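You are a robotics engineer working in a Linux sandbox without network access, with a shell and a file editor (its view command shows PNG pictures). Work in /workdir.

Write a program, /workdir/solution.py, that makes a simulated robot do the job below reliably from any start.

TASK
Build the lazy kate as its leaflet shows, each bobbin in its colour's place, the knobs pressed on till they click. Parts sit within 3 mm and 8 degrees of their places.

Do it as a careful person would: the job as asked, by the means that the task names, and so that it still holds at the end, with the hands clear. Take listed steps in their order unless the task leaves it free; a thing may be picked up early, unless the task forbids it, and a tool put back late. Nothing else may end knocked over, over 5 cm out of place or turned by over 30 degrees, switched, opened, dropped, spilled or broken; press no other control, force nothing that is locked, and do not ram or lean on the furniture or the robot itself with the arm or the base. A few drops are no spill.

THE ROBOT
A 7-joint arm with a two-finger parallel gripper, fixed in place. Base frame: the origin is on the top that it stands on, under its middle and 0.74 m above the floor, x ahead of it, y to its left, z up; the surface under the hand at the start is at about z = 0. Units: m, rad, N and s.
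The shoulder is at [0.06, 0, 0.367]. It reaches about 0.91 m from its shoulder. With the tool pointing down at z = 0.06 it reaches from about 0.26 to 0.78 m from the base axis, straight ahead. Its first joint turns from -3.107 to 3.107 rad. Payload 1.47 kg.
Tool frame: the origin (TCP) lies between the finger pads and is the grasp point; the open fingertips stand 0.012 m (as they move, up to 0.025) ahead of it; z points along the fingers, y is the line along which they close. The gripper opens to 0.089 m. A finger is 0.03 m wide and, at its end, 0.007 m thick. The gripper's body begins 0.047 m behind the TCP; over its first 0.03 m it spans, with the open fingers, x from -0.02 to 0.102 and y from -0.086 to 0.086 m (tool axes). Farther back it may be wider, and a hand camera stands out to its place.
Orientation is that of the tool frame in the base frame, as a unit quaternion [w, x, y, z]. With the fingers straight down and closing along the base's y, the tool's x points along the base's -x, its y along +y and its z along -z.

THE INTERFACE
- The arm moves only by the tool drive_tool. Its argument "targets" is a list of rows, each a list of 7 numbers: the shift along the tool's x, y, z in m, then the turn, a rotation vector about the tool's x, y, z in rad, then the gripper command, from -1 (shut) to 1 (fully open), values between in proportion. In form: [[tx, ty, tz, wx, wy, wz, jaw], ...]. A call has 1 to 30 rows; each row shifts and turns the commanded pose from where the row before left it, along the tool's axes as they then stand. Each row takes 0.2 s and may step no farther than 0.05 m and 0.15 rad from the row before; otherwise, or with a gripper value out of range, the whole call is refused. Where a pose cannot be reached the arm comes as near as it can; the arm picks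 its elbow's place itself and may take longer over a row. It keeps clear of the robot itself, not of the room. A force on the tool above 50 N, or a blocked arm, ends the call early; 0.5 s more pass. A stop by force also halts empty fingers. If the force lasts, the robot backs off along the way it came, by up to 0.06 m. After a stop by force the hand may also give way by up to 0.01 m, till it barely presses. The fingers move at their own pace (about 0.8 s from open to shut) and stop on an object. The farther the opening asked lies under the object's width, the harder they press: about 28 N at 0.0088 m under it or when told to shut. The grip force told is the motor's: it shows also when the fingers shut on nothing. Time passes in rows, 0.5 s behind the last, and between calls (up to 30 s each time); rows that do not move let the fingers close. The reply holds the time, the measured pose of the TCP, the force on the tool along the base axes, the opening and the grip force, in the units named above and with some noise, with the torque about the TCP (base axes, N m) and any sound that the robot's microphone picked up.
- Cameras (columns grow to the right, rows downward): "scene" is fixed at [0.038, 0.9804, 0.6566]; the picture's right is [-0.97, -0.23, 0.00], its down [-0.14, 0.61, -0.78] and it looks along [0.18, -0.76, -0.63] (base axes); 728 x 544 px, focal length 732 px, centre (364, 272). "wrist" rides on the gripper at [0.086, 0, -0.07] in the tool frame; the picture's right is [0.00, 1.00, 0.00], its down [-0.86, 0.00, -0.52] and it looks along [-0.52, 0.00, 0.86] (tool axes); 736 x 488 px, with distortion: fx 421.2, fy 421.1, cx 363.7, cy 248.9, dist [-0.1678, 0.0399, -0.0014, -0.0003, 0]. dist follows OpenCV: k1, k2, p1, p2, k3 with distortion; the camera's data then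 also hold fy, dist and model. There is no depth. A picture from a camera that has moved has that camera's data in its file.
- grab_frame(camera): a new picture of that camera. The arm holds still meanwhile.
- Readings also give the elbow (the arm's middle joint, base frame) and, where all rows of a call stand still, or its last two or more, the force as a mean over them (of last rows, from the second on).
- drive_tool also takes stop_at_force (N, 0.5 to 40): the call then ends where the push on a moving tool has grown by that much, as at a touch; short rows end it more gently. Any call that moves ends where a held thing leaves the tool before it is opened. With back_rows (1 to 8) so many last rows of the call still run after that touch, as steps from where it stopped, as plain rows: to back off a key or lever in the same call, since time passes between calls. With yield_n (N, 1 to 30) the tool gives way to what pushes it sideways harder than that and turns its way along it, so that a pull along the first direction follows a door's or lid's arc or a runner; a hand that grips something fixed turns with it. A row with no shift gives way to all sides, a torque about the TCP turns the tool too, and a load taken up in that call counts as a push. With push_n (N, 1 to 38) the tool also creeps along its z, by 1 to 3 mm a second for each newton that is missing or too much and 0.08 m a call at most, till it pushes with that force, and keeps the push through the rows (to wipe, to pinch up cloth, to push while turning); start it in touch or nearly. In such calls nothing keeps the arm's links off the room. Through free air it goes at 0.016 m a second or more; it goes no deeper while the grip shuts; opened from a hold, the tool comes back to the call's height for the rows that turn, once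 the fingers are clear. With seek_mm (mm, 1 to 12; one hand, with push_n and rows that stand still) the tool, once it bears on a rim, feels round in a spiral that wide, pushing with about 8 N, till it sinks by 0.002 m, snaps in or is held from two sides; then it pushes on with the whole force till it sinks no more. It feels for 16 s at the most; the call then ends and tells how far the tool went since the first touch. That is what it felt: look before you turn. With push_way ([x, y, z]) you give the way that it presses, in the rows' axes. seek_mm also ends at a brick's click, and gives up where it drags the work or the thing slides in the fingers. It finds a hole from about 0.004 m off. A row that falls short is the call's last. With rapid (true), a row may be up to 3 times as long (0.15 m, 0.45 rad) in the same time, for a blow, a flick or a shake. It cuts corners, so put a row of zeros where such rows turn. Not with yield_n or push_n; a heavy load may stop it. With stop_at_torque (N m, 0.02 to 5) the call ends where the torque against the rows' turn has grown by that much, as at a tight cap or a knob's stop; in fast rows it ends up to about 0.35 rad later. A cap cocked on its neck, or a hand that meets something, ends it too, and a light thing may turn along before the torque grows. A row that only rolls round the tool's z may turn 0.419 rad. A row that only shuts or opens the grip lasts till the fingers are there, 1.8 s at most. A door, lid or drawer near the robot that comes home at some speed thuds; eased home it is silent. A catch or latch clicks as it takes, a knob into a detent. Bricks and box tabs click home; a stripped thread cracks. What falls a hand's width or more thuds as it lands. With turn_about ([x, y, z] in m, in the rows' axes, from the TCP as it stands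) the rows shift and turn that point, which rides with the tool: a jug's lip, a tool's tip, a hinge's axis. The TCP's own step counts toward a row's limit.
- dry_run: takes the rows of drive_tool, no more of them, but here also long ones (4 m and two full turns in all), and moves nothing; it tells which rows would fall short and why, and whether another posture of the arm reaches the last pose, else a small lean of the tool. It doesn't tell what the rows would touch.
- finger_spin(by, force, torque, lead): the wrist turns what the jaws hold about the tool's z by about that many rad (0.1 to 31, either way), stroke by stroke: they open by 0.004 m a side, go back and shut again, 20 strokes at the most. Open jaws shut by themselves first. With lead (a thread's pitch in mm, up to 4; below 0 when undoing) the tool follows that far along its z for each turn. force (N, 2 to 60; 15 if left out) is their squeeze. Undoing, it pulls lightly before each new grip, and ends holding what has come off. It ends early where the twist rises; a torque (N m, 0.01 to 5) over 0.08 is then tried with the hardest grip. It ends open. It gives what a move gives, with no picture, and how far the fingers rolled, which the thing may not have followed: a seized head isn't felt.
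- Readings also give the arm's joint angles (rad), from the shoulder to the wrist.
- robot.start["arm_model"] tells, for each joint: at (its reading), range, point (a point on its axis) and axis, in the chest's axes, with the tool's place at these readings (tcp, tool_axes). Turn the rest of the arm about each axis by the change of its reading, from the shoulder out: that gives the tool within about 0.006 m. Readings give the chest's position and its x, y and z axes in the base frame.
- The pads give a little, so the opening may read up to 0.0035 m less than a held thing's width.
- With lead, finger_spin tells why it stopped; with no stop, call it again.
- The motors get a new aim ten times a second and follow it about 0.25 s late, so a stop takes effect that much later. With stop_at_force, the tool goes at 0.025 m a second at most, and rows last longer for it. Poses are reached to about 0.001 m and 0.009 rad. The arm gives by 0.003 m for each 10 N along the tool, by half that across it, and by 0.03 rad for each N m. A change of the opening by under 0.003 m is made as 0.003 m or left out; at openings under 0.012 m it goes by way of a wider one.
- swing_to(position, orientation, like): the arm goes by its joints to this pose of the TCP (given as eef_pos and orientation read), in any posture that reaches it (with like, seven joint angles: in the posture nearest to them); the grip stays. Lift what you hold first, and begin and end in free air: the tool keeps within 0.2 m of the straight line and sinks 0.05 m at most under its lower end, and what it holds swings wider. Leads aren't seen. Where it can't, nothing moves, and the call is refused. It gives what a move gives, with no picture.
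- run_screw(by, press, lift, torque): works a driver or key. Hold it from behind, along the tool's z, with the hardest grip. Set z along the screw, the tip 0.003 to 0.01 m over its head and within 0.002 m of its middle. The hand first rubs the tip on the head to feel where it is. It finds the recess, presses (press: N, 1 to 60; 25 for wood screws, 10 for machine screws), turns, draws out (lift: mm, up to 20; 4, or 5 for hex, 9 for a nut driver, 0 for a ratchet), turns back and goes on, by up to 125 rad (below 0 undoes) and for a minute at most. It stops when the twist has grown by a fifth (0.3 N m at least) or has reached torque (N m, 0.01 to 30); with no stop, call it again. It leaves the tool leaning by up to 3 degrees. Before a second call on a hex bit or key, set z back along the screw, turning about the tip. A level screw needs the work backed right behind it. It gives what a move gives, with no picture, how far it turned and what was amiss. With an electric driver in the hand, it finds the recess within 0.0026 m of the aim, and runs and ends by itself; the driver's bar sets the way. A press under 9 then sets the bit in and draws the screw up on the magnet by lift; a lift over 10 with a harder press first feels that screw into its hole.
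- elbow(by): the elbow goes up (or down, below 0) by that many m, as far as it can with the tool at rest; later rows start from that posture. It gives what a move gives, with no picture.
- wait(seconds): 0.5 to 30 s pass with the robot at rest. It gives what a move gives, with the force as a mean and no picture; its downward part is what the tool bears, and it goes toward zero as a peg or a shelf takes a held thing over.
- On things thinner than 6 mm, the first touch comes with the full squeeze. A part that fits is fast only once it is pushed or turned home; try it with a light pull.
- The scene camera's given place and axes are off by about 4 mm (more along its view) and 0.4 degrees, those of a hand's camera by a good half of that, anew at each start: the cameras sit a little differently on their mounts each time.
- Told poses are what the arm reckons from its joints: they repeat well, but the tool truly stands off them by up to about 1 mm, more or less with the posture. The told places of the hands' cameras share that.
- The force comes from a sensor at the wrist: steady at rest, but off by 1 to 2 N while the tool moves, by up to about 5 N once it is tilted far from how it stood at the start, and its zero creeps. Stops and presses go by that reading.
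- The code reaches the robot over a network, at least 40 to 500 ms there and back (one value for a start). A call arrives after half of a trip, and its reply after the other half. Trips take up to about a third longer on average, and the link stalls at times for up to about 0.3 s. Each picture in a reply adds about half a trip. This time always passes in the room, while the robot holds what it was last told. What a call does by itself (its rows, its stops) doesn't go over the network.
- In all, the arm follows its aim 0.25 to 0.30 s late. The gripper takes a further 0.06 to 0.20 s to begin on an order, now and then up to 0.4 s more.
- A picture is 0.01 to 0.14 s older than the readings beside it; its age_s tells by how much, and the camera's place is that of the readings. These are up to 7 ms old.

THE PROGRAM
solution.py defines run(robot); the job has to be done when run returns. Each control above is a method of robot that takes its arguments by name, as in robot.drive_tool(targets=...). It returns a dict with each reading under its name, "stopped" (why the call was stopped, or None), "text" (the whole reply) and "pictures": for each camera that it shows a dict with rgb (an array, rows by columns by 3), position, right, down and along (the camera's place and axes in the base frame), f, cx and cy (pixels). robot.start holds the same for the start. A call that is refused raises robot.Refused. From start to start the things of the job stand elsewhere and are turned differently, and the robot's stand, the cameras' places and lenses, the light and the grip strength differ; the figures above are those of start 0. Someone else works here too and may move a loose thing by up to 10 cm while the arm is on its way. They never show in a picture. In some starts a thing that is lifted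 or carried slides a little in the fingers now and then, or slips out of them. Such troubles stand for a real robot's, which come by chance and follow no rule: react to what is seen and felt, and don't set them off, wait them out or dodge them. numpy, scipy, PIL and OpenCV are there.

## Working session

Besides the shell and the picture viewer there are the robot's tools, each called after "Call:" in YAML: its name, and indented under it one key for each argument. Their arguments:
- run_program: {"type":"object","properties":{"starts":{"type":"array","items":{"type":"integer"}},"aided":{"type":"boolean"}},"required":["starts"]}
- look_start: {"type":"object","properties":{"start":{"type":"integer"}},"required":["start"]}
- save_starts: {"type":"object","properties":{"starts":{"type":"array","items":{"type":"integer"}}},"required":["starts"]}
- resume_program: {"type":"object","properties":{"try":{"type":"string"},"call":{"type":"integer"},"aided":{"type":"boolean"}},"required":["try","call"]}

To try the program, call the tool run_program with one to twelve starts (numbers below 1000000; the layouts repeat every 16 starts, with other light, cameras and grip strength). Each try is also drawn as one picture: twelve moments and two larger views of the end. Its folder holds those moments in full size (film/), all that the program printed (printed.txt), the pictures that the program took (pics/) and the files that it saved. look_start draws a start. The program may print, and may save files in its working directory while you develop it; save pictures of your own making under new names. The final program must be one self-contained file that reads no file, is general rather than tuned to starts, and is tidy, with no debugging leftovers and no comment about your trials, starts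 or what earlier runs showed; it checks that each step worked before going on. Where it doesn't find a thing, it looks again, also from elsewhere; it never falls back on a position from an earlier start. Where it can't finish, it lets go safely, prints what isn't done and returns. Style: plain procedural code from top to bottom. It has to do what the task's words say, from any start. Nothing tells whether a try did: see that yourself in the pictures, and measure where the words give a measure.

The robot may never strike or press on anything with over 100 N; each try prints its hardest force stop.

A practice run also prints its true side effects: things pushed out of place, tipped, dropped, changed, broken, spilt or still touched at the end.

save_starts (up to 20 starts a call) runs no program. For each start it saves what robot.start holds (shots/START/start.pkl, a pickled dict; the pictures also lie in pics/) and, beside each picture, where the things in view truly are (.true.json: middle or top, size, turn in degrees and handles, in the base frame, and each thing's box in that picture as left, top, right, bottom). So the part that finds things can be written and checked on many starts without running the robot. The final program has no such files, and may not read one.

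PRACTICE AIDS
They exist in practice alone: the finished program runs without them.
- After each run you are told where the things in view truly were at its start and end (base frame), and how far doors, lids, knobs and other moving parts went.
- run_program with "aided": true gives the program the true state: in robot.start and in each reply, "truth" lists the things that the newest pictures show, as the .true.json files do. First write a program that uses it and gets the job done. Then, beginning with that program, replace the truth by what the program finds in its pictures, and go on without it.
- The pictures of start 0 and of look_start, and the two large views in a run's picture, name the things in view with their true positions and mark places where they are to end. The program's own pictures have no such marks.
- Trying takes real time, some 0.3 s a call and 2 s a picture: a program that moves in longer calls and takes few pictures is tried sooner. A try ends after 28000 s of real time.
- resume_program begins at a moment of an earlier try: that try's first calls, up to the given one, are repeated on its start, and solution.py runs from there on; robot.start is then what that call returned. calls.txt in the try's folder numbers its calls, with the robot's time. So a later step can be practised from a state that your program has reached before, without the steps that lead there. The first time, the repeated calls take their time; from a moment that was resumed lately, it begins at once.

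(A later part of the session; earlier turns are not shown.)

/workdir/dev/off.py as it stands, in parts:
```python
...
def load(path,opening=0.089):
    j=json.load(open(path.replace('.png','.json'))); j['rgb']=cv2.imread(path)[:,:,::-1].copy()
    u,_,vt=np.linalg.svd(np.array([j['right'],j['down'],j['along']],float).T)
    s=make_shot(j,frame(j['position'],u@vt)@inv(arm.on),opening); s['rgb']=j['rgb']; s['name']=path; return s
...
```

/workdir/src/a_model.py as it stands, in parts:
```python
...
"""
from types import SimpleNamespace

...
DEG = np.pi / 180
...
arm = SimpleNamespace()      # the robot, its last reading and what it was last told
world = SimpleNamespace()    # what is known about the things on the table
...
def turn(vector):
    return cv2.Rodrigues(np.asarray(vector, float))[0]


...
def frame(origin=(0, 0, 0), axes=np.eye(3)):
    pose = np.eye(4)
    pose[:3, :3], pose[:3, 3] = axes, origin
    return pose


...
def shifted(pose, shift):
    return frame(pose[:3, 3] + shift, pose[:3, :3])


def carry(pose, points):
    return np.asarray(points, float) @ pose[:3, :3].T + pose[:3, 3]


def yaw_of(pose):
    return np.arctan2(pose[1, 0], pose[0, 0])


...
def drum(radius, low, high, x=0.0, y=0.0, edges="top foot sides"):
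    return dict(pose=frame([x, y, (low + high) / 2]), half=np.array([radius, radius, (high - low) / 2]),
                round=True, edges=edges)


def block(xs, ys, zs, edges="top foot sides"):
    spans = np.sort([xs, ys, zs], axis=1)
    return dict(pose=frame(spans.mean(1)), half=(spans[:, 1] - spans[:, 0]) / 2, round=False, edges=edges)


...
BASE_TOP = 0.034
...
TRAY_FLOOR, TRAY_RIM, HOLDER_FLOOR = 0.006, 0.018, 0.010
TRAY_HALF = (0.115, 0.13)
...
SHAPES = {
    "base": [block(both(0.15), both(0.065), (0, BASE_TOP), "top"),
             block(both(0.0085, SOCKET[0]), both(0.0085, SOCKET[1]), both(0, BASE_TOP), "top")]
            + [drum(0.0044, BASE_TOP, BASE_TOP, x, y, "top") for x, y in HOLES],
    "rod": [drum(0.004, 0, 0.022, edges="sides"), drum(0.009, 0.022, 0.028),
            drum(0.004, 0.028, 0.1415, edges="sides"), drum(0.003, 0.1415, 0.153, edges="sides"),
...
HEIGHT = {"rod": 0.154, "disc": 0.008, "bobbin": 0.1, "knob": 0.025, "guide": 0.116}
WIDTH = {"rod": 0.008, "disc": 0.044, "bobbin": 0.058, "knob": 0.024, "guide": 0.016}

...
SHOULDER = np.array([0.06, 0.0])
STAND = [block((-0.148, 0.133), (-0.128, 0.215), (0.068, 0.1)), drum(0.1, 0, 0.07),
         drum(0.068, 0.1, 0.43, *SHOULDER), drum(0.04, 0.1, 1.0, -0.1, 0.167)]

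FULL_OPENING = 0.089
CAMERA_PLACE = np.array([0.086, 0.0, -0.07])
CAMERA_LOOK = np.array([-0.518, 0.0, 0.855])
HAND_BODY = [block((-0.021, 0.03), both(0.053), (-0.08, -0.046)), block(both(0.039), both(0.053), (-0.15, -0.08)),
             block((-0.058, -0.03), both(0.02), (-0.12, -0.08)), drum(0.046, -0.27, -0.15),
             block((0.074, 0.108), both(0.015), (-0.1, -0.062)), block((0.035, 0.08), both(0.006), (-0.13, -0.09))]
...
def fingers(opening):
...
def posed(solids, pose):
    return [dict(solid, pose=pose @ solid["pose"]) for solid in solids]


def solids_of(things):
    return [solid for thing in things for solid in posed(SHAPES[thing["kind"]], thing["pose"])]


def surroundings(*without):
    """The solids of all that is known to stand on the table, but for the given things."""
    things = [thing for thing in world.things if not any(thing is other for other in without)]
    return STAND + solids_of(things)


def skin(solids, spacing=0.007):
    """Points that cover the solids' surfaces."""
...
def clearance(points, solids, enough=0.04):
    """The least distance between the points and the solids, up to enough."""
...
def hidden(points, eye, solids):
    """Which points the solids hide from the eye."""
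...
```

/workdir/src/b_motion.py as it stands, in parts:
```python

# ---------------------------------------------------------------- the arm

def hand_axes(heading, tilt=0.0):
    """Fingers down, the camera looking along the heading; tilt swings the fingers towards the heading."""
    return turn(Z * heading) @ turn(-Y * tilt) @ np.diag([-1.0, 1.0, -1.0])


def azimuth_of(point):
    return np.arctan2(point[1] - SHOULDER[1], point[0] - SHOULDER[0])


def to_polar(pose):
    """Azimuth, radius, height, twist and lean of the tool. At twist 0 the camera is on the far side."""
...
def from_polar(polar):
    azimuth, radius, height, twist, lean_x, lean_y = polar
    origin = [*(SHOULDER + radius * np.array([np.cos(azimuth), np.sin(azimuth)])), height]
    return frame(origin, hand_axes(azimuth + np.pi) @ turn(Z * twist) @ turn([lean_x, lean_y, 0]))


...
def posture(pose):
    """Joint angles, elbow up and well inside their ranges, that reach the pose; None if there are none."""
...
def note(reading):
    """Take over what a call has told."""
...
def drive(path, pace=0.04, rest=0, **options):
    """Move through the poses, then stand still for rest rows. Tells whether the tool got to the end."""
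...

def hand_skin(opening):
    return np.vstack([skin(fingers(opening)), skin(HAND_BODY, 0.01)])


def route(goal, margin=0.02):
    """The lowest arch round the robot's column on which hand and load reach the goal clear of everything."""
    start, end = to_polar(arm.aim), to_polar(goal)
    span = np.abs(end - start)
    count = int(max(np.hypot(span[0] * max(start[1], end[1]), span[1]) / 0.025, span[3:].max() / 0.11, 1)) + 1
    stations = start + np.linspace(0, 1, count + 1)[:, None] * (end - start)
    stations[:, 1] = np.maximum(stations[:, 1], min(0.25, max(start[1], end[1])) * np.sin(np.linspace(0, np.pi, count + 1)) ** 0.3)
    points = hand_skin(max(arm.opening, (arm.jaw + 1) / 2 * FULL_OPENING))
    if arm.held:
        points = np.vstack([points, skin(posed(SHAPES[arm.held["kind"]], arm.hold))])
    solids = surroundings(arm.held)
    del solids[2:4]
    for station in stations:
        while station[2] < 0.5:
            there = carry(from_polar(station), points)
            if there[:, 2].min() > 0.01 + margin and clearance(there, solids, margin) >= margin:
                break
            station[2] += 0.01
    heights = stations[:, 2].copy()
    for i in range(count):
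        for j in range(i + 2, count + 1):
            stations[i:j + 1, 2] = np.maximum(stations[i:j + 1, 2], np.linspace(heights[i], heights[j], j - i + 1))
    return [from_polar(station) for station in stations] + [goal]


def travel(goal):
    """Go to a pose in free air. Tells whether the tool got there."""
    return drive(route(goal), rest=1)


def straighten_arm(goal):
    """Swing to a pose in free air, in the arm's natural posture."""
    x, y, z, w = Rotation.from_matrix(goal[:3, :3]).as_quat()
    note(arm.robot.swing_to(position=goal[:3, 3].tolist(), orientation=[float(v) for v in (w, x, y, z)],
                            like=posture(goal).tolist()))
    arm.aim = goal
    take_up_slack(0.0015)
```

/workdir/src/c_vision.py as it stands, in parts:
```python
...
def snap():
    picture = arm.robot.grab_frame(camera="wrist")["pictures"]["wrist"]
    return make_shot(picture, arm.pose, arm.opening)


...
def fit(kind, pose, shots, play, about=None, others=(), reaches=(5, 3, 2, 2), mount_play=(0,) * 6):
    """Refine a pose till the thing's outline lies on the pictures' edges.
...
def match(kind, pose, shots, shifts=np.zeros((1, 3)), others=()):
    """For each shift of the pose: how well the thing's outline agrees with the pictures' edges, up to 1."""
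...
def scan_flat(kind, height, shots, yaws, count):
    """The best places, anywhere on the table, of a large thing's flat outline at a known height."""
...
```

```bash
cd /workdir && cat dev/off.py dev/t6.py dev/build.py dev/exp_head.py dev/tile.py; cat shots/0/pics/000_scene.true.json 2>/dev/null | head -c 5000; ls shots/0 shots/0/*
```

```text
import sys,json,pickle,glob,time; sys.path.insert(0,'/workdir/dev')
from core import *
import core
def init(s=0):
    st=pickle.load(open(f'/workdir/shots/{s%16}/start.pkl','rb'))
    arm.model={k:np.array(v) for k,v in st['arm_model'].items()}; arm.chest=np.array(st['chest position'])
    arm.mount=np.zeros(6); arm.camera_places=[]; arm.held=None; arm.tare=np.zeros(3); arm.jaw=1.; note(st); arm.aim=arm.pose; world.things=[]
    c=st['pictures']['wrist']; make_shot(c,arm.pose,arm.opening); arm.on=arm.camera_places[0]
    return st
def load(path,opening=0.089):
    j=json.load(open(path.replace('.png','.json'))); j['rgb']=cv2.imread(path)[:,:,::-1].copy()
    u,_,vt=np.linalg.svd(np.array([j['right'],j['down'],j['along']],float).T)
    s=make_shot(j,frame(j['position'],u@vt)@inv(arm.on),opening); s['rgb']=j['rgb']; s['name']=path; return s
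def draw(shot,items,scale=1,crop=None,others=()):
    im=np.clip(shot['image'],0,255).astype(np.uint8)[:,:,::-1].copy()
    im=cv2.resize(im,None,fx=scale,fy=scale,interpolation=cv2.INTER_CUBIC); allp=[]
    cs,_=cv2.findContours(cv2.resize(shot['clear'],None,fx=scale,fy=scale,interpolation=0),cv2.RETR_LIST,cv2.CHAIN_APPROX_NONE); cv2.drawContours(im,cs,-1,(255,0,255),1)
    for kind,pose in items:
        p,n=outline(kind,pose,shot,others); uv=(project(shot,p)+0.5)*scale-0.5; allp.append(uv)
        for u in uv: cv2.circle(im,(int(u[0]*16),int(u[1]*16)),16,(0,255,0),-1,cv2.LINE_AA,4)
    if crop:
        a=np.vstack(allp); c=np.clip((a.min(0)+a.max(0))/2,crop/2,np.array(im.shape[1::-1])-crop/2).astype(int); im=im[c[1]-crop//2:c[1]+crop//2,c[0]-crop//2:c[0]+crop//2]
    return im
def tile(ims,cols,path='/workdir/dev/a.png'):
    H=max(i.shape[0] for i in ims); W=max(i.shape[1] for i in ims); ims=[cv2.copyMakeBorder(i,0,H-i.shape[0],0,W-i.shape[1],0) for i in ims]
    while len(ims)%cols: ims.append(ims[0]*0)
    cv2.imwrite(path,np.vstack([np.hstack(ims[i:i+cols]) for i in range(0,len(ims),cols)]))
def show(p): return f"{np.round(p[:3,3]*1000,2)} yaw {yaw_of(p)/DEG:.1f} lean {np.round(p[:2,2]/DEG,2)}"
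from off import *
init(0)
P='/workdir/runs/004_start0/pics/%03d_wrist.png'
sv=[load(P%n) for n in (92,95,97,100)]
t=time.time(); f=scan_flat('base',BASE_TOP,sv,np.arange(0,360,2)*DEG,3); print(time.time()-t,[(round(s,2),show(p)) for s,p in f])
base=f[0][1]
t=time.time(); f=scan_flat('tray',TRAY_RIM,sv,np.arange(0,180,2)*DEG,4); print(time.time()-t,[(round(s,2),show(p)) for s,p in f])
cal=[load(P%n) for n in (44,49,54,57,62)]
LEVEL=(.01,.01,0,0,0,.1)
t=time.time(); base=fit('base',base,cal,LEVEL,reaches=(14,10,6,3,2,2),mount_play=(.004,)*3+(.005,)*3); print(time.time()-t,show(base),np.round(arm.mount*1000,2),match('base',base,cal))
np.save('/workdir/dev/mount0.npy',arm.mount)
ims=[]
def test(kind,pose,shot,play=(.01,.01,.002,0,0,0),scale=2,others=()):
    g=level_grid(.006,.001); sc=match(kind,pose,[shot],g,others); p=fit(kind,shifted(pose,g[sc.argmax()]),[shot],play,others=others); print(kind,show(p),round(sc.max(),2),match(kind,p,[shot],others=others)); ims.append(draw(shot,[(kind,p)],scale,440,others)); return p
Q='/workdir/runs/003_start0/pics/%03d_wrist.png'; W='/workdir/runs/006_start0/pics/%03d_wrist.png'
rack=posed(SHAPES['rack'],standing(.382,-.094,0,-90*DEG))
test('rod',standing(.382,-.094,.01),load(Q%22),others=rack,scale=2.5)
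test('rod',standing(.382,-.094,.01),load(Q%31),others=rack,scale=2)
test('disc',standing(.286,-.032,.006),load(Q%27),scale=3)
test('knob',standing(.228,-.029,.006),load(Q%27),scale=4)
test('knob',standing(.16,-.213,0),load(W%26),scale=3)
test('bobbin',standing(.374,.497,.006),load(Q%43),scale=1.9)
h=posed(SHAPES['holder'],standing(.336,.609,0,-78*DEG))
test('guide',standing(.336,.609,.01,-78*DEG),load(W%17),(.01,.01,.002,0,0,.1),others=h,scale=1.6)
test('guide',standing(.336,.609,.01,-78*DEG),load(Q%41),(.01,.01,.002,0,0,.1),others=h,scale=2.6)
test('tray',f[0][1],sv[2],(.01,.01,.005,0,0,.1))
a=-91*DEG
test('leaflet',standing(.553-.0965,.222+.002,0,a),load(Q%3),(.01,.01,.003,.05,0,.1),scale=.91)
test('rod',standing(.3050,.3041,.039),load('/workdir/runs/005_start0/pics/015_wrist.png',0.008),(.003,.003,.001,.02,.02,0),scale=1.35)
test('rod',standing(.3037,.3049,.012),load('/workdir/runs/005_start0/pics/032_wrist.png',0.03),(.001,.001,.001,.02,.02,0),others=posed(SHAPES['base'],base),scale=2.7)
tile(ims,4)
import glob,sys
src=''.join(open(f).read() for f in sorted(glob.glob('/workdir/src/*.py')))
open('/workdir/dev/core.py','w').write(src)
extra=''.join(open(f'/workdir/dev/{n}.py').read() for n in sys.argv[1:])
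open('/workdir/solution.py','w').write(src+extra)
import numpy as np, cv2
from scipy.spatial.transform import Rotation as Rot
S={}
UP=np.array([0,0,1.])
def quat(R):
    q=Rot.from_matrix(R).as_quat(); return [float(q[3]),float(q[0]),float(q[1]),float(q[2])]
def pose(r):
    q=r['orientation']; return np.array(r['eef_pos'],float),Rot.from_quat([q[1],q[2],q[3],q[0]]).as_matrix()
def down(yaw,tilt=0.0):
    return Rot.from_euler('z',np.radians(yaw)).as_matrix()@Rot.from_euler('y',-np.radians(tilt)).as_matrix()@np.diag([-1.,1,-1])
def tip(w): return 0.0591+np.sqrt(0.055**2-(w/2-0.009)**2)+0.061-0.15
def jaw(w): return float(np.clip(2*w/0.089-1,-1,1))
def rows_to(p0,R0,p1,R1,j,step=0.04,astep=0.12):
    rv=Rot.from_matrix(R0.T@R1).as_rotvec()
    n=int(max(1,np.ceil(np.linalg.norm(p1-p0)/step),np.ceil(np.linalg.norm(rv)/astep)))
    out=[];R=R0
    for i in range(n):
        out.append([*map(float,R.T@(p1-p0)/n),*map(float,rv/n),float(j)])
        R=R@Rot.from_rotvec(rv/n).as_matrix()
    return out
def show(tag):
    r=S['r'];p,R=pose(r)
    extra={k:v for k,v in r.items() if k not in('stopped','text','time_s','eef_pos','orientation','force','torque','gripper_width','grip_force','joint angles','elbow','chest position','chest axes','truth','pictures',"joints allow a turn about the tool's z of")}
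    print(tag,r['time_s'],np.round(p*1000,1),'err',np.round((p-S['p'])*1000,1),'F',r['force'],r['torque'],'w',r['gripper_width'],r['grip_force'],(r['stopped'] or '')[:230],extra or '')
def go(p=None,R=None,w=None,still=0,step=0.04,tag='go',**k):
    p=S['p'] if p is None else np.array(p,float); R=S['R'] if R is None else R
    if w is not None: S['j']=jaw(w)
    rows=rows_to(S['p'],S['R'],p,R,S['j'],step)+[[0,0,0,0,0,0,S['j']]]*still
    p0=S['p']
    for i in range(0,len(rows),30):
        S['r']=S['robot'].drive_tool(targets=rows[i:i+30],**k)
    S['p'],S['R']=p,R
    if 'push_n' in k: S['p']=pose(S['r'])[0]
    elif S['r']['stopped']:
        d=(p-p0)/max(1e-9,np.linalg.norm(p-p0)); S['p']=p0+d*((pose(S['r'])[0]-p0)@d)
    if tag: show(tag)
    return S['r']
def swing(p,R,like=None):
    k={} if like is None else {'like':like}
    S['r']=S['robot'].swing_to(position=[float(v) for v in p],orientation=quat(R),**k)
    S['p'],S['R']=np.array(p,float),R
def snap(c='wrist'): return S['robot'].grab_frame(camera=c)
def begin(robot):
    S.update(robot=robot,r=robot.start,j=jaw(robot.start['gripper_width']) if robot.start['grip_force']<5 else -1); S['p'],S['R']=pose(robot.start)
def truth(name):
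    return [(t['centre'],t['tilt'],t['yaw'],t['foot_top_z']) for t in S['r'].get('truth',[]) if name in t['name']]
import sys,cv2,numpy as np
out=sys.argv[1]; cols=int(sys.argv[2]); sc=float(sys.argv[3]); rot=int(sys.argv[4]); fs=sys.argv[5:]
ims=[]
for f in fs:
    im=cv2.imread(f)
    if rot: im=im[::-1,::-1].copy()
    im=cv2.resize(im,(int(736*sc),int(736*sc*im.shape[0]/im.shape[1])),interpolation=cv2.INTER_AREA if sc<1 else cv2.INTER_CUBIC)
    cv2.putText(im,f.split('/')[-1][:12],(5,18),0,0.6,(0,255,255),2); ims.append(im)
H=max(i.shape[0] for i in ims); ims=[cv2.copyMakeBorder(i,0,H-i.shape[0],0,0,0) for i in ims]
while len(ims)%cols: ims.append(ims[0]*0)
cv2.imwrite(out,np.vstack([np.hstack(ims[i:i+cols]) for i in range(0,len(ims),cols)]))
{"time_s": 0.0, "things": [{"name": "kate base", "centre": [0.273, 0.214, 0.017], "size": [0.3, 0.13, 0.034], "yaw": -99.0, "tilt": 0, "foot_top_z": [0.0, 0.034], "box": [229, 199, 405, 363]}, {"name": "bobbin rod", "centre": [0.383, -0.024, 0.087], "size": [0.018, 0.018, 0.154], "yaw": -90.0, "tilt": 0, "foot_top_z": [0.01, 0.164], "box": [293, 121, 304, 172]}, {"name": "leather brake disc", "centre": [0.286, -0.032, 0.01], "size": [0.044, 0.044, 0.008], "yaw": 82.0, "tilt": 0, "foot_top_z": [0.006, 0.014], "box": [343, 176, 370, 194]}, {"name": "plying bobbin", "centre": [0.374, 0.497, 0.056], "size": [0.058, 0.058, 0.1], "yaw": 43.0, "tilt": 0, "foot_top_z": [0.006, 0.106], "box": [130, 339, 199, 441]}, {"name": "bobbin rod", "centre": [0.383, -0.094, 0.087], "size": [0.018, 0.018, 0.154], "yaw": -90.0, "tilt": 0, "foot_top_z": [0.01, 0.164], "box": [305, 84, 316, 151]}, {"name": "leather brake disc", "centre": [0.223, -0.093, 0.01], "size": [0.044, 0.044, 0.008], "yaw": -88.0, "tilt": 0, "foot_top_z": [0.006, 0.014], "box":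 [388, 162, 414, 180]}, {"name": "plying bobbin", "centre": [0.192, 0.581, 0.056], "size": [0.058, 0.058, 0.1], "yaw": -93.0, "tilt": 0, "foot_top_z": [0.006, 0.106], "box": [269, 429, 335, 543]}, {"name": "bobbin rod", "centre": [0.383, -0.164, 0.087], "size": [0.018, 0.018, 0.154], "yaw": -90.0, "tilt": 0, "foot_top_z": [0.01, 0.164], "box": [316, 59, 326, 132]}, {"name": "leather brake disc", "centre": [0.303, -0.166, 0.01], "size": [0.044, 0.044, 0.008], "yaw": -90.0, "tilt": 0, "foot_top_z": [0.006, 0.014], "box": [352, 138, 377, 153]}, {"name": "plying bobbin", "centre": [0.188, 0.484, 0.056], "size": [0.058, 0.058, 0.1], "yaw": -68.0, "tilt": 0, "foot_top_z": [0.006, 0.106], "box": [304, 358, 361, 463]}, {"name": "yarn guide", "centre": [0.337, 0.609, 0.068], "size": [0.018, 0.016, 0.116], "yaw": -78.0, "tilt": 0, "foot_top_z": [0.01, 0.126], "box": [132, 430, 167, 506]}, {"name": "rod knob", "centre": [0.228, -0.029, 0.019], "size": [0.024, 0.024, 0.025], "yaw": -90.0, "tilt": 0, "foot_top_z": [0.006, 0.031], "box": [383, 177, 398, 196]}, {"name": "rod knob", "centre": [0.224, -0.155, 0.019], "size": [0.024, 0.024, 0.025], "yaw": 70.0, "tilt": 0, "foot_top_z": [0.006, 0.031], "box": [400, 141, 414, 159]}, {"name": "rod knob", "centre": [0.16, -0.213, 0.013], "size": [0.024, 0.024, 0.025], "yaw": -91.0, "tilt": 0, "foot_top_z": [0.0, 0.025], "box": [440, 133, 453, 150]}, {"name": "lazy kate tray", "centre": [0.276, 0.533, 0.015], "size": [0.23, 0.26, 0.03], "yaw": -78.0, "tilt": 0, "foot_top_z": [0.0, 0.03], "box": [91, 376, 367, 544]}, {"name": "lazy kate leaflet", "centre": [0.554, 0.222, 0.133], "size": [0.42, 0.193, 0.265], "yaw": -91.0, "tilt": 0, "foot_top_z": [0.0, 0.265], "box": [0, 26, 253, 371]}]}shots/0/start.pkl

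shots/0:
pics
start.pkl

shots/0/pics:
000_scene.json
000_scene.png
000_scene.true.json
000_wrist.json
000_wrist.png
000_wrist.true.json
```

View /workdir/start0/pics/000_scene.png

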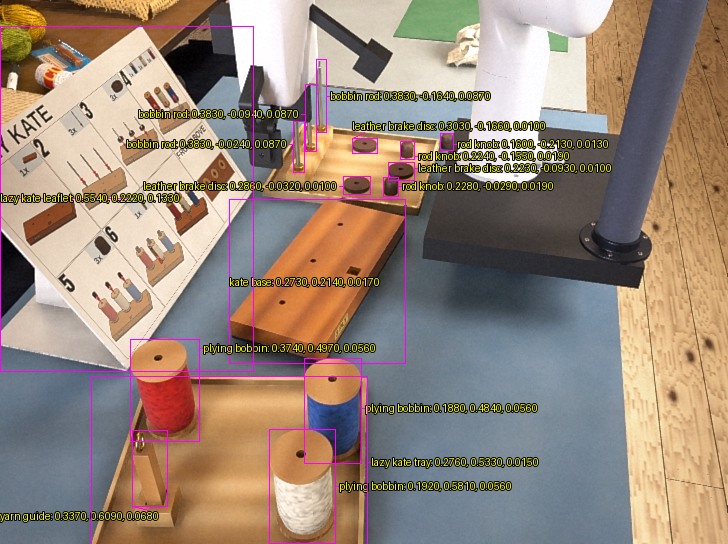

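```bash
cd /workdir && python3 dev/tile.py dev/b.png 2 1 0 runs/004_start0/pics/092_wrist.png runs/004_start0/pics/095_wrist.png runs/004_start0/pics/097_wrist.png runs/004_start0/pics/100_wrist.png; python3 - <<'E'
import json,glob,numpy as np
for s in range(16):
    T={}
    for f in glob.glob(f'shots/{s}/pics/*.true.json'):
        for t in json.load(open(f))['things']:
            T[(t['name'],tuple(t['centre']))]=t
    print(s, ' | '.join(f"{n.split()[-1]} {c[0]:.2f},{c[1]:.2f}"+(f",{t['yaw']:.0f}" if n.split()[-1] in('base','tray','leaflet','guide') else '')+('*' if t['foot_top_z'][0]==0 and n.split()[-1] not in('base','tray','leaflet') else '') for (n,c),t in sorted(T.items())))
E
```

```text
0 rod 0.38,-0.16 | rod 0.38,-0.09 | rod 0.38,-0.02 | base 0.27,0.21,-99 | leaflet 0.55,0.22,-91 | tray 0.28,0.53,-78 | disc 0.22,-0.09 | disc 0.29,-0.03 | disc 0.30,-0.17 | bobbin 0.19,0.48 | bobbin 0.19,0.58 | bobbin 0.37,0.50 | knob 0.16,-0.21* | knob 0.22,-0.15 | knob 0.23,-0.03 | guide 0.34,0.61,-78
1 rod 0.36,-0.14 | rod 0.36,-0.21 | rod 0.37,-0.28 | base 0.28,0.10,-90 | leaflet 0.54,0.07,-93 | disc 0.28,-0.14 | disc 0.28,-0.21 | disc 0.31,-0.28 | bobbin 0.17,0.38 | bobbin 0.28,0.52 | bobbin 0.35,0.39 | knob 0.20,-0.26 | knob 0.21,-0.15 | knob 0.22,-0.20 | guide 0.35,0.51,-93
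2 rod 0.10,-0.44 | rod 0.14,-0.39 | rod 0.19,-0.34 | base 0.29,-0.08,-131 | leaflet 0.51,-0.27,-137 | tray 0.54,0.11,-135 | disc 0.04,-0.38 | disc 0.09,-0.33 | disc 0.14,-0.28 | bobbin 0.50,0.12 | bobbin 0.55,0.18 | bobbin 0.56,0.03 | knob 0.02,-0.32 | knob 0.03,-0.28 | knob 0.08,-0.23 | guide 0.64,0.10,-135
3 rod 0.34,-0.20 | rod 0.36,-0.13 | rod 0.38,-0.06 | base 0.28,0.20,-91 | leaflet 0.55,0.21,-90 | tray 0.29,0.52,-88 | disc 0.18,-0.14 | disc 0.26,-0.16 | disc 0.30,-0.04 | bobbin 0.26,0.48 | bobbin 0.26,0.60 | bobbin 0.36,0.45 | knob 0.18,-0.09 | knob 0.19,-0.22* | knob 0.23,-0.07 | guide 0.36,0.59,-88
4 rod 0.12,-0.42 | rod 0.16,-0.37 | rod 0.21,-0.32 | base 0.32,-0.07,-132 | leaflet 0.50,-0.28,-136 | tray 0.55,0.14,-140 | disc 0.06,-0.37 | disc 0.11,-0.31 | disc 0.16,-0.26 | bobbin 0.46,0.18 | bobbin 0.55,0.08 | bobbin 0.58,0.19 | knob 0.02,-0.24 | knob 0.25,-0.37* | knob 0.29,-0.29* | guide 0.64,0.12,-140
5 rod 0.38,-0.36 | rod 0.38,-0.29 | rod 0.38,-0.22 | base 0.29,0.02,-87 | leaflet 0.55,0.05,-90 | tray 0.30,0.31,-90 | disc 0.30,-0.36 | disc 0.30,-0.29 | disc 0.30,-0.22 | bobbin 0.24,0.23 | bobbin 0.26,0.39 | bobbin 0.38,0.25 | knob 0.21,-0.31 | knob 0.23,-0.23 | knob 0.24,-0.39 | guide 0.38,0.37,-90
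6 rod 0.34,-0.22 | rod 0.34,-0.36 | rod 0.34,-0.29 | base 0.28,0.00,-83 | leaflet 0.55,-0.00,-88 | tray 0.31,0.36,-92 | disc 0.27,-0.36 | disc 0.28,-0.28 | disc 0.29,-0.20 | bobbin 0.22,0.30 | bobbin 0.30,0.39 | bobbin 0.38,0.34 | knob 0.19,-0.31 | knob 0.21,-0.24 | guide 0.39,0.42,-92
7 rod 0.31,-0.29 | rod 0.32,-0.22 | rod 0.32,-0.15 | base 0.23,0.11,-94 | tray 0.25,0.41,-90 | disc 0.23,-0.29 | disc 0.24,-0.22 | disc 0.24,-0.15 | bobbin 0.18,0.36 | bobbin 0.27,0.49 | bobbin 0.28,0.40 | knob 0.14,-0.26 | knob 0.17,-0.22 | knob 0.39,-0.24* | guide 0.33,0.47,-90
8 rod 0.38,-0.26 | rod 0.38,-0.19 | rod 0.38,-0.12 | base 0.28,0.11,-88 | tray 0.28,0.45,-89 | disc 0.30,-0.26 | disc 0.30,-0.19 | disc 0.30,-0.12 | bobbin 0.21,0.39 | bobbin 0.22,0.48 | bobbin 0.32,0.42 | knob 0.23,-0.12 | knob 0.25,-0.26 | guide 0.35,0.51,-89
9 rod 0.21,-0.31 | rod 0.27,-0.26 | rod 0.32,-0.22 | base 0.43,0.03,-139 | leaflet 0.64,-0.11,-136 | tray 0.22,-0.20,-139 | disc 0.18,-0.27 | disc 0.21,-0.19 | disc 0.27,-0.16 | bobbin 0.55,0.25 | bobbin 0.60,0.16 | bobbin 0.66,0.28 | knob 0.08,-0.24* | knob 0.15,-0.14 | guide 0.73,0.22,-136
10 rod 0.38,-0.36 | rod 0.38,-0.29 | rod 0.38,-0.22 | base 0.28,0.01,-93 | tray 0.30,0.33,-93 | disc 0.30,-0.36 | disc 0.30,-0.29 | disc 0.30,-0.22 | bobbin 0.24,0.25 | bobbin 0.31,0.38 | bobbin 0.36,0.27 | knob 0.20,-0.39 | knob 0.24,-0.25 | knob 0.26,-0.29 | guide 0.38,0.39,-93
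11 rod 0.08,-0.40 | rod 0.13,-0.35 | rod 0.18,-0.30 | base 0.30,-0.10,-133 | tray 0.54,0.11,-135 | disc 0.02,-0.35 | disc 0.08,-0.32 | disc 0.12,-0.24 | bobbin 0.49,0.12 | bobbin 0.55,0.19 | bobbin 0.59,0.04 | knob -0.03,-0.28 | knob 0.02,-0.25 | knob 0.06,-0.20 | guide 0.64,0.10,-135
12 rod 0.38,0.08 | rod 0.38,0.01 | rod 0.39,-0.06 | base 0.29,0.31,-95 | leaflet 0.55,0.31,-90 | tray 0.30,0.01,-89 | disc 0.30,0.08 | disc 0.30,0.01 | disc 0.30,-0.07 | bobbin 0.20,0.66 | bobbin 0.28,0.66 | bobbin 0.30,0.55 | knob 0.21,-0.05 | knob 0.24,0.00 | knob 0.24,0.04 | guide 0.37,0.68,-90
13 rod 0.28,-0.23 | rod 0.33,-0.18 | rod 0.38,-0.13 | base 0.48,0.08,-138 | tray 0.72,0.29,-135 | disc 0.22,-0.17 | disc 0.29,-0.15 | disc 0.35,-0.09 | bobbin 0.66,0.30 | bobbin 0.70,0.19 | bobbin 0.72,0.36 | knob 0.16,-0.14 | knob 0.20,-0.09 | knob 0.24,-0.07 | guide 0.81,0.28,-135
14 rod 0.15,-0.39 | rod 0.20,-0.34 | rod 0.24,-0.29 | base 0.34,-0.05,-125 | tray 0.58,0.17,-131 | disc 0.09,-0.34 | disc 0.15,-0.29 | disc 0.19,-0.23 | bobbin 0.51,0.20 | bobbin 0.56,0.28 | bobbin 0.60,0.14 | knob 0.00,-0.21* | knob 0.07,-0.27 | knob 0.13,-0.19 | guide 0.68,0.17,-131
15 rod 0.35,-0.36 | rod 0.35,-0.29 | rod 0.35,-0.22 | base 0.27,-0.00,-94 | tray 0.28,0.33,-86 | disc 0.27,-0.36 | disc 0.27,-0.29 | disc 0.27,-0.22 | bobbin 0.23,0.26 | bobbin 0.26,0.40 | bobbin 0.38,0.32 | knob 0.19,-0.34 | knob 0.20,-0.23 | knob 0.21,-0.38 | guide 0.35,0.40,-86
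```

View /workdir/dev/b.png

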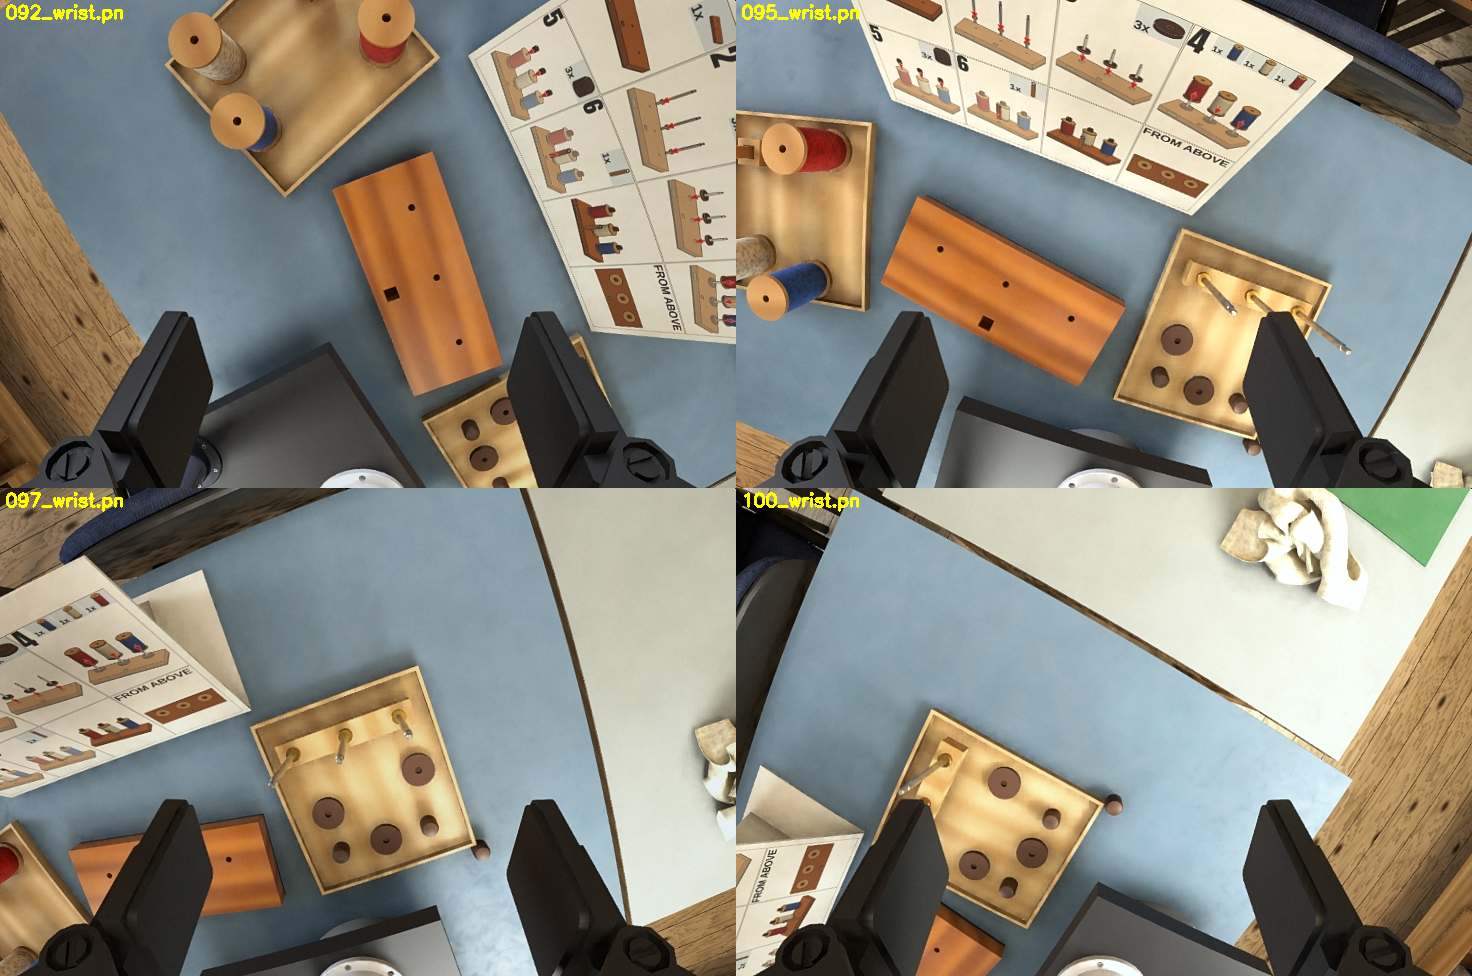

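```bash
cd /workdir && python3 - <<'E'
import pickle,numpy as np
st=pickle.load(open('shots/0/start.pkl','rb'))
print({k:(v if k not in('pictures','text') else '..') for k,v in st.items()})
for s in range(16):
    st=pickle.load(open(f'shots/{s}/start.pkl','rb')); print(s,st['eef_pos'],st['orientation'],st['joint angles'],st['gripper_width'],st['chest position'])
E
head -c 1500 runs/006_start0/calls.txt; echo; head -c 2500 runs/006_start0/printed.txt; ls runs/006_start0 runs/006_start0/pics | head -30
```

```text
{'stopped': None, 'text': '..', 'time_s': 0.0, 'eef_pos': [0.269, 0.3569, 0.3104], 'orientation': [0.0, 0.0, 1.0, 0.0], 'force': [0.0, 0.0, 0.0], 'torque': [0.0, 0.0, 0.0], 'gripper_width': 0.0889, 'grip_force': 0.2, 'joint angles': [0.93, -0.168, 0.105, 2.271, 0.021, 1.038, -2.117], 'elbow': [0.057, 0.005, 0.6651], 'chest position': [0.0, -0.0002, 0.3671], 'chest axes': [[1.0, 0.0, 0.0], [0.0, 1.0, 0.0], [0.0, 0.0, 1.0]], 'pictures': '..', 'arm_model': {'at': [0.93096, -0.1672, 0.10559, 2.27032, 0.02025, 1.03795, -2.11674], 'range': [[-3.05433, 3.05433], [-2.02458, 2.05949], [-3.05433, 3.05433], [-0.05236, 3.15905], [-3.05433, 3.05433], [-1.65806, 3.10669], [-3.05433, 3.05433]], 'point': [[0.06, 0.0, 0.0], [0.06, 0.0, 0.0], [0.0309, -0.0391, 0.289], [0.0572, 0.0055, 0.2976], [0.2295, 0.292, 0.1903], [0.2295, 0.292, 0.1903], [0.2689, 0.3569, 0.0932]], 'axis': [[0.0, 0.0, 1.0], [-0.8022, 0.5971, 0.0], [-0.0993, -0.1335, 0.9861], [-0.8598, 0.5104, -0.0175], [0.4472, 0.7359, -0.5084], [-0.8546, 0.5193, 0.0], [-0.0002, -0.0004, -1.0]], 'slides': [False, False, False, False, False, False, False], 'tcp': [0.2689, 0.3569, -0.0566], 'tool_axes': [[-1.0, 0.0001, 0.0002], [0.0001, 1.0, -0.0004], [-0.0002, -0.0004, -1.0]]}}
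0 [0.269, 0.3569, 0.3104] [0.0, 0.0, 1.0, 0.0] [0.93, -0.168, 0.105, 2.271, 0.021, 1.038, -2.117] 0.0889 [0.0, -0.0002, 0.3671]
1 [0.4724, 0.1321, 0.2869] [0.0, 0.0, 1.0, -0.001] [1.763, -0.412, -1.349, 2.224, -0.464, 1.063, -2.47] 0.0889 [0.0001, 0.0001, 0.3668]
2 [0.4739, -0.2176, 0.2761] [0.0, -0.001, 1.0, 0.0] [-0.541, 0.051, 0.058, 2.136, -0.003, 0.956, 2.66] 0.0888 [-0.0001, -0.0, 0.367]
3 [0.2421, 0.3894, 0.3531] [0.0, 0.0, 1.0, -0.001] [1.021, -0.147, 0.106, 2.124, 0.017, 1.166, -2.023] 0.0888 [-0.0001, -0.0, 0.3669]
4 [0.4574, 0.0698, 0.2766] [0.0, 0.0, 1.0, 0.0] [1.527, -0.546, -1.241, 2.33, -0.59, 1.086, -2.503] 0.0889 [0.0001, -0.0, 0.367]
5 [0.3125, 0.2757, 0.2571] [0.001, 0.0, 1.0, 0.0] [0.719, -0.229, 0.11, 2.494, 0.03, 0.873, -2.335] 0.0887 [0.0001, -0.0002, 0.3671]
6 [0.4566, 0.0793, 0.278] [0.001, 0.0, 1.0, 0.001] [1.545, -0.539, -1.237, 2.328, -0.581, 1.084, -2.485] 0.0888 [-0.0001, -0.0001, 0.3671]
7 [0.087, 0.3948, 0.2812] [0.0, 0.0, 1.0, 0.0] [1.393, -0.192, 0.106, 2.384, 0.024, 0.948, -1.658] 0.0887 [0.0001, 0.0001, 0.3669]
8 [0.1431, 0.4188, 0.3115] [0.0, 0.0, 1.0, 0.0] [1.258, -0.124, 0.113, 2.222, 0.016, 1.042, -1.78] 0.0888 [-0.0002, 0.0, 0.3671]
9 [0.4066, -0.2203, 0.3439] [-0.001, -0.001, 1.0, 0.0] [-0.752, -0.209, 0.173, 2.211, 0.038, 1.138, 2.541] 0.0888 [-0.0, 0.0001, 0.3672]
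10 [0.282, 0.4278, 0.2944] [-0.001, 0.0, 1.0, -0.001] [0.977, 0.075, 0.117, 2.049, -0.009, 1.019, -2.042] 0.0887 [0.0, -0.0002, 0.3671]
11 [0.3701, 0.3366, 0.3299] [0.0, 0.0, 1.0, 0.0] [0.733, -0.038, 0.091, 2.077, 0.005, 1.105, -2.318] 0.0887 [-0.0001, -0.0, 0.3671]
12 [0.3835, 0.1603, 0.3464] [0.0, 0.0, 1.0, 0.0] [1.251, -0.504, -0.679, 2.349, -0.33, 1.215, -2.388] 0.0888 [0.0001, 0.0, 0.3671]
13 [0.4495, 0.2745, 0.3501] [0.0, 0.0, 1.0, 0.0] [0.504, 0.007, 0.11, 1.965, -0.002, 1.168, -2.527] 0.0888 [0.0001, 0.0001, 0.3671]
14 [0.419, 0.331, 0.3564] [0.001, 0.0, 1.0, 0.0] [0.637, 0.044, 0.11, 1.906, -0.005, 1.192, -2.391] 0.0888 [-0.0001, -0.0, 0.367]
15 [0.2971, 0.365, 0.3205] [0.0, -0.001, 1.0, 0.0] [0.885, -0.106, 0.106, 2.176, 0.012, 1.07, -2.159] 0.0889 [-0.0, -0.0001, 0.3669]
1 5.5 s swing_to
2 7.0 s drive_tool
3 7.3 s grab_frame
4 11.4 s swing_to
5 12.8 s drive_tool
6 13.2 s grab_frame
7 15.8 s drive_tool
8 16.1 s grab_frame
9 18.1 s drive_tool
10 21.1 s swing_to
11 23.2 s drive_tool
12 23.5 s grab_frame
13 25.7 s drive_tool
14 26.0 s grab_frame
15 28.0 s drive_tool
16 28.3 s grab_frame
17 30.1 s drive_tool
18 33.7 s swing_to
19 36.1 s drive_tool
20 38.2 s drive_tool
21 38.5 s grab_frame
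22 40.5 s drive_tool

go 7.0 [115.7 646.8 253. ] err [-0.  -0.   0.2] F [0.4, 0.6, -1.1] [0.03, 0.09, 0.04] w 0.0889 0.0  {'mean force': [0.42, 0.58, -1.11]}
[0.1157, 0.6468, 0.253] [-0.037, -0.108, 0.937, 0.329]
go 12.8 [115.8 646.6 253.2] err [ 0.1 -0.2  0.4] F [0.5, 0.5, -1.2] [0.04, 0.11, 0.05] w 0.0889 0.1  {'mean force': [0.58, 0.52, -1.27]}
[0.1158, 0.6466, 0.2532] [-0.261, 0.586, 0.739, 0.205]
go 15.8 [115.8 646.6 253.1] err [ 0.1 -0.2  0.3] F [0.6, 0.6, -1.3] [0.04, 0.12, 0.05] w 0.0167 0.1  {'mean force': [0.63, 0.52, -1.29]}
[0.1158, 0.6466, 0.2531] [-0.261, 0.586, 0.739, 0.205]
go 18.1 [115.8 646.6 253.1] err [ 0.1 -0.2  0.3] F [0.6, 0.5, -1.3] [0.04, 0.13, 0.06] w 0.0889 0.0  {'mean force': [0.7, 0.48, -1.25]}
go 23.2 [319.8 589.8 170.5] err [-0.2 -0.2  0.5] F [0.3, 0.5, -0.6] [-0.04, 0.0, -0.03] w 0.0889 0.1  {'mean force': [0.33, 0.63, -0.93]}
go 25.7 [319.9 600.3 170.2] err [-0.1  0.3  0.2] F [-0.1, 0.3, -0.2] [-0.04, -0.02, -0.04] w 0.0889 0.1  {'mean force': [0.02, 0.18, -0.2]}
go 28.0 [329.7 500.2 170.3] err [-0.3  0.2  0.3] F [-0.1, 0.0, 0.3] [0.0, 0.03, -0.02] w 0.0889 0.0  {'mean force': [-0.08, -0.37, 0.34]}
go 30.1 [329.6 500.1 300.4] err [-0.4  0.1  0.4] F [-0.1, 0.2, 0.4] [-0.02, 0.02, -0.02] w 0.0889 0.0  
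go 38.2 [ 170.1 -234.9   70. ] err [0.1 0.1 0. ] F [0.5, -0.1, -0.2] [0.02, 0.09, 0.0] w 0.0889 0.0  {'mean force': [0.82, -0.33, -0.84]}
go 40.5 [ 170.2 -249.6  250. ] err [0.2 0.4 0. ] F [0.4, -0.4, 0.0] [0.06, 0.07, -0.03] w 0.0889 0.0  
runs/006_start0:
calls.txt
film
film.png
pics
printed.txt
solution.py

runs/006_start0/pics:
000_scene.json
000_scene.png
000_wrist.json
000_wrist.png
004_scene.json
004_scene.png
008_scene.json
008_scene.png
010_scene.json
010_scene.png
015_wrist.json
015_wrist.png
017_wrist.json
017_wrist.png
020_wrist.json
020_wrist.png
026_wrist.json
026_wrist.png
```

```bash
cd /workdir && python3 - <<'E'
import re
p='src/b_motion.py'; s=open(p).read()
old=s[s.index("def route(goal"):s.index("def travel(goal)")]
new='''def load_skin(opening):
    """Points on the hand and on what it holds, in the tool's frame."""
    load = [skin(posed(SHAPES[arm.held["kind"]], arm.hold))] if arm.held else []
    return np.vstack([hand_skin(opening)] + load)


def is_free(pose, points, solids, margin):
    there = carry(pose, points)
    return there[:, 2].min() > TRAY_FLOOR + margin and clearance(there, solids, margin) >= margin


def route(goal, margin=0.02):
    """The lowest arch round the robot's column on which hand and load reach the goal clear of everything."""
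    start, end = to_polar(arm.aim), to_polar(goal)
    span = np.abs(end - start)
    count = int(max(np.hypot(span[0] * max(start[1], end[1]), span[1]) / 0.025, span[3:].max() / 0.11)) + 1
    stations = start + np.linspace(0, 1, count + 1)[:, None] * (end - start)
    points, solids = load_skin(max(arm.opening, (arm.jaw + 1) / 2 * FULL_OPENING)), surroundings(arm.held)
    for station in stations:
        while station[2] < 0.45 and not is_free(from_polar(station), points, solids, margin):
            station[2] += 0.01
    heights = stations[:, 2].copy()
    for i in range(count):
        for j in range(i + 2, count + 1):
            stations[i:j + 1, 2] = np.maximum(stations[i:j + 1, 2], np.linspace(heights[i], heights[j], j - i + 1))
    return [from_polar(station) for station in stations] + [goal]


'''
s=s.replace(old,new)
s=s.replace('''def hand_skin(opening):
    return np.vstack([skin(fingers(opening)), skin(HAND_BODY, 0.01)])''','''def hand_skin(opening):
    return np.vstack([skin(fingers(opening)), BODY_SKIN])''')
s=s.replace('''# ---------------------------------------------------------------- the arm
''','''# ---------------------------------------------------------------- the arm

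BODY_SKIN = skin(HAND_BODY, 0.01)

''')
open(p,'w').write(s)
p='src/a_model.py'; s=open(p).read()
s=s.replace('''    things = [thing for thing in world.things if not any(thing is other for other in without)]
    return STAND + solids_of(things)
''','''    return PLATE + solids_of(thing for thing in world.things if not any(thing is other for other in without))


def ground(points):
    """The height of what a small thing would rest on at these places: the table, a tray or the base."""
    heights = np.zeros(len(points))
    for thing in world.things:
        if thing["kind"] in SUPPORTS:
            half, height = SUPPORTS[thing["kind"]]
            heights[np.all(np.abs(carry(inv(thing["pose"]), points)[:, :2]) < half, axis=1)] = height
    return heights
''')
s=s.replace('''STAND = [block((-0.148, 0.133), (-0.128, 0.215), (0.068, 0.1)), drum(0.1, 0, 0.07),
         drum(0.068, 0.1, 0.43, *SHOULDER), drum(0.04, 0.1, 1.0, -0.1, 0.167)]
''','''PLATE = [block((-0.148, 0.133), (-0.128, 0.215), (0.068, 0.1)), drum(0.1, 0, 0.07)]
COLUMNS = [drum(0.068, 0.1, 0.43, *SHOULDER), drum(0.04, 0.1, 1.0, -0.1, 0.167)]
''')
s=s.replace('''WIDTH = {''','''SUPPORTS = {"tray": (TRAY_HALF, TRAY_FLOOR), "base": ((0.15, 0.065), BASE_TOP)}
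WIDTH = {''')
s=s.replace("from types import SimpleNamespace","from itertools import permutations, product\nfrom types import SimpleNamespace")
open(p,'w').write(s)
E
cat > src/d_find.py <<'E'


# ---------------------------------------------------------------- looking

SIGHT = turn(Y * 6 * DEG) @ CAMERA_LOOK      # the ray that passes well clear of the fingers
FAR, NEAR = 0.44, 0.2                        # distances from which things are found and measured
FLAT_PLAY = (0.01, 0.01, 0, 0, 0, 0.1)
MOUNT_PLAY = (0.004, 0.004, 0.004, 0.006, 0.006, 0.006)


def look_at(point, distance, twist=0, tilt=0, lowest=0.0):
    """Take a picture of a point from the place nearest to the wanted one that is free and within reach."""
    points, solids = load_skin(arm.opening), surroundings(arm.held) + COLUMNS
    changes = product(range(-120, 121, 20), range(-50, 51, 10), (0, 0.04, 0.08, 0.14, 0.2))
    for more_twist, more_tilt, farther in sorted(changes, key=lambda c: abs(c[0]) / 2 + abs(c[1]) + 400 * c[2]):
        axes = hand_axes(azimuth_of(point) + np.pi - (twist + more_twist) * DEG, (tilt + more_tilt) * DEG)
        eye = point - axes @ SIGHT * (distance + farther)
        pose = frame(eye - axes @ CAMERA_PLACE, axes)
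        _, radius, height, turned, _, _ = to_polar(pose)
        if (radius > 0.21 and height > lowest and abs(turned) < 140 * DEG and is_free(pose, points, solids, 0.025)
                and not hidden(point[None], eye, PLATE + COLUMNS)[0] and posture(pose) is not None):
            travel(pose)
            break
    return snap()
E
cat > dev/gather.py <<'E'

def run(robot):
    import pickle,time
    start=robot.start
    arm.robot, arm.held, arm.jaw, arm.tare = robot, None, 1.0, np.zeros(3)
    arm.model = {key: np.array(value) for key, value in start["arm_model"].items()}
    arm.chest, arm.mount, arm.camera_places = np.array(start["chest position"]), np.zeros(6), []
    world.things=[]
    note(start); arm.aim=arm.pose
    drive([shifted(arm.pose, Z*(0.43-arm.pose[2,3]))])
    def overview(az, r=0.36): 
        axes=hand_axes(az*DEG+np.pi,-25*DEG); return frame([*(SHOULDER+r*np.array([np.cos(az*DEG),np.sin(az*DEG)])),0.45],axes)
    straighten_arm(overview(55))
    shots=[]
    for az in (55,20,-15,-50):
        travel(overview(az)); shots.append(snap()); print(az,arm.reading['stopped'],arm.joints)
    t=time.process_time()
    f=scan_flat('base',BASE_TOP,shots,np.arange(0,360,3)*DEG,2); print('scan',time.process_time()-t,[(round(s,2),np.round(p[:2,3],3),round(yaw_of(p)/DEG)) for s,p in f])
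    base=f[0][1]; top=carry(base,[0,0,BASE_TOP])
    cal=[look_at(top,FAR,tw,tl,0.32) for tw,tl in ((-80,-10),(0,0),(80,-10))]
    base=fit('base',base,cal+shots,FLAT_PLAY,reaches=(10,8,5,3,2),mount_play=MOUNT_PLAY)
    print('base',np.round(base[:3,3],4),yaw_of(base)/DEG,np.round(arm.mount*1000,1),match('base',base,cal))
    for side in (-1,1):
        for tw,tl in ((60*side,-20),(0,-10),(-60*side,-20)):
            look_at(carry(base,[side*0.32,0,0.03]),FAR,tw,tl,0.32); print(side,tw,np.round(to_polar(arm.pose),2),arm.reading['stopped'])
    look_at(carry(base,[0,0.19,0.05]),FAR,0,-50,0.32); print(np.round(to_polar(arm.pose),2),arm.reading['stopped'])
    pickle.dump(dict(base=base,mount=arm.mount),open('survey.pkl','wb'))
E
python3 dev/build.py gather && python3 -c "import solution"
```

```text
(no output)
```

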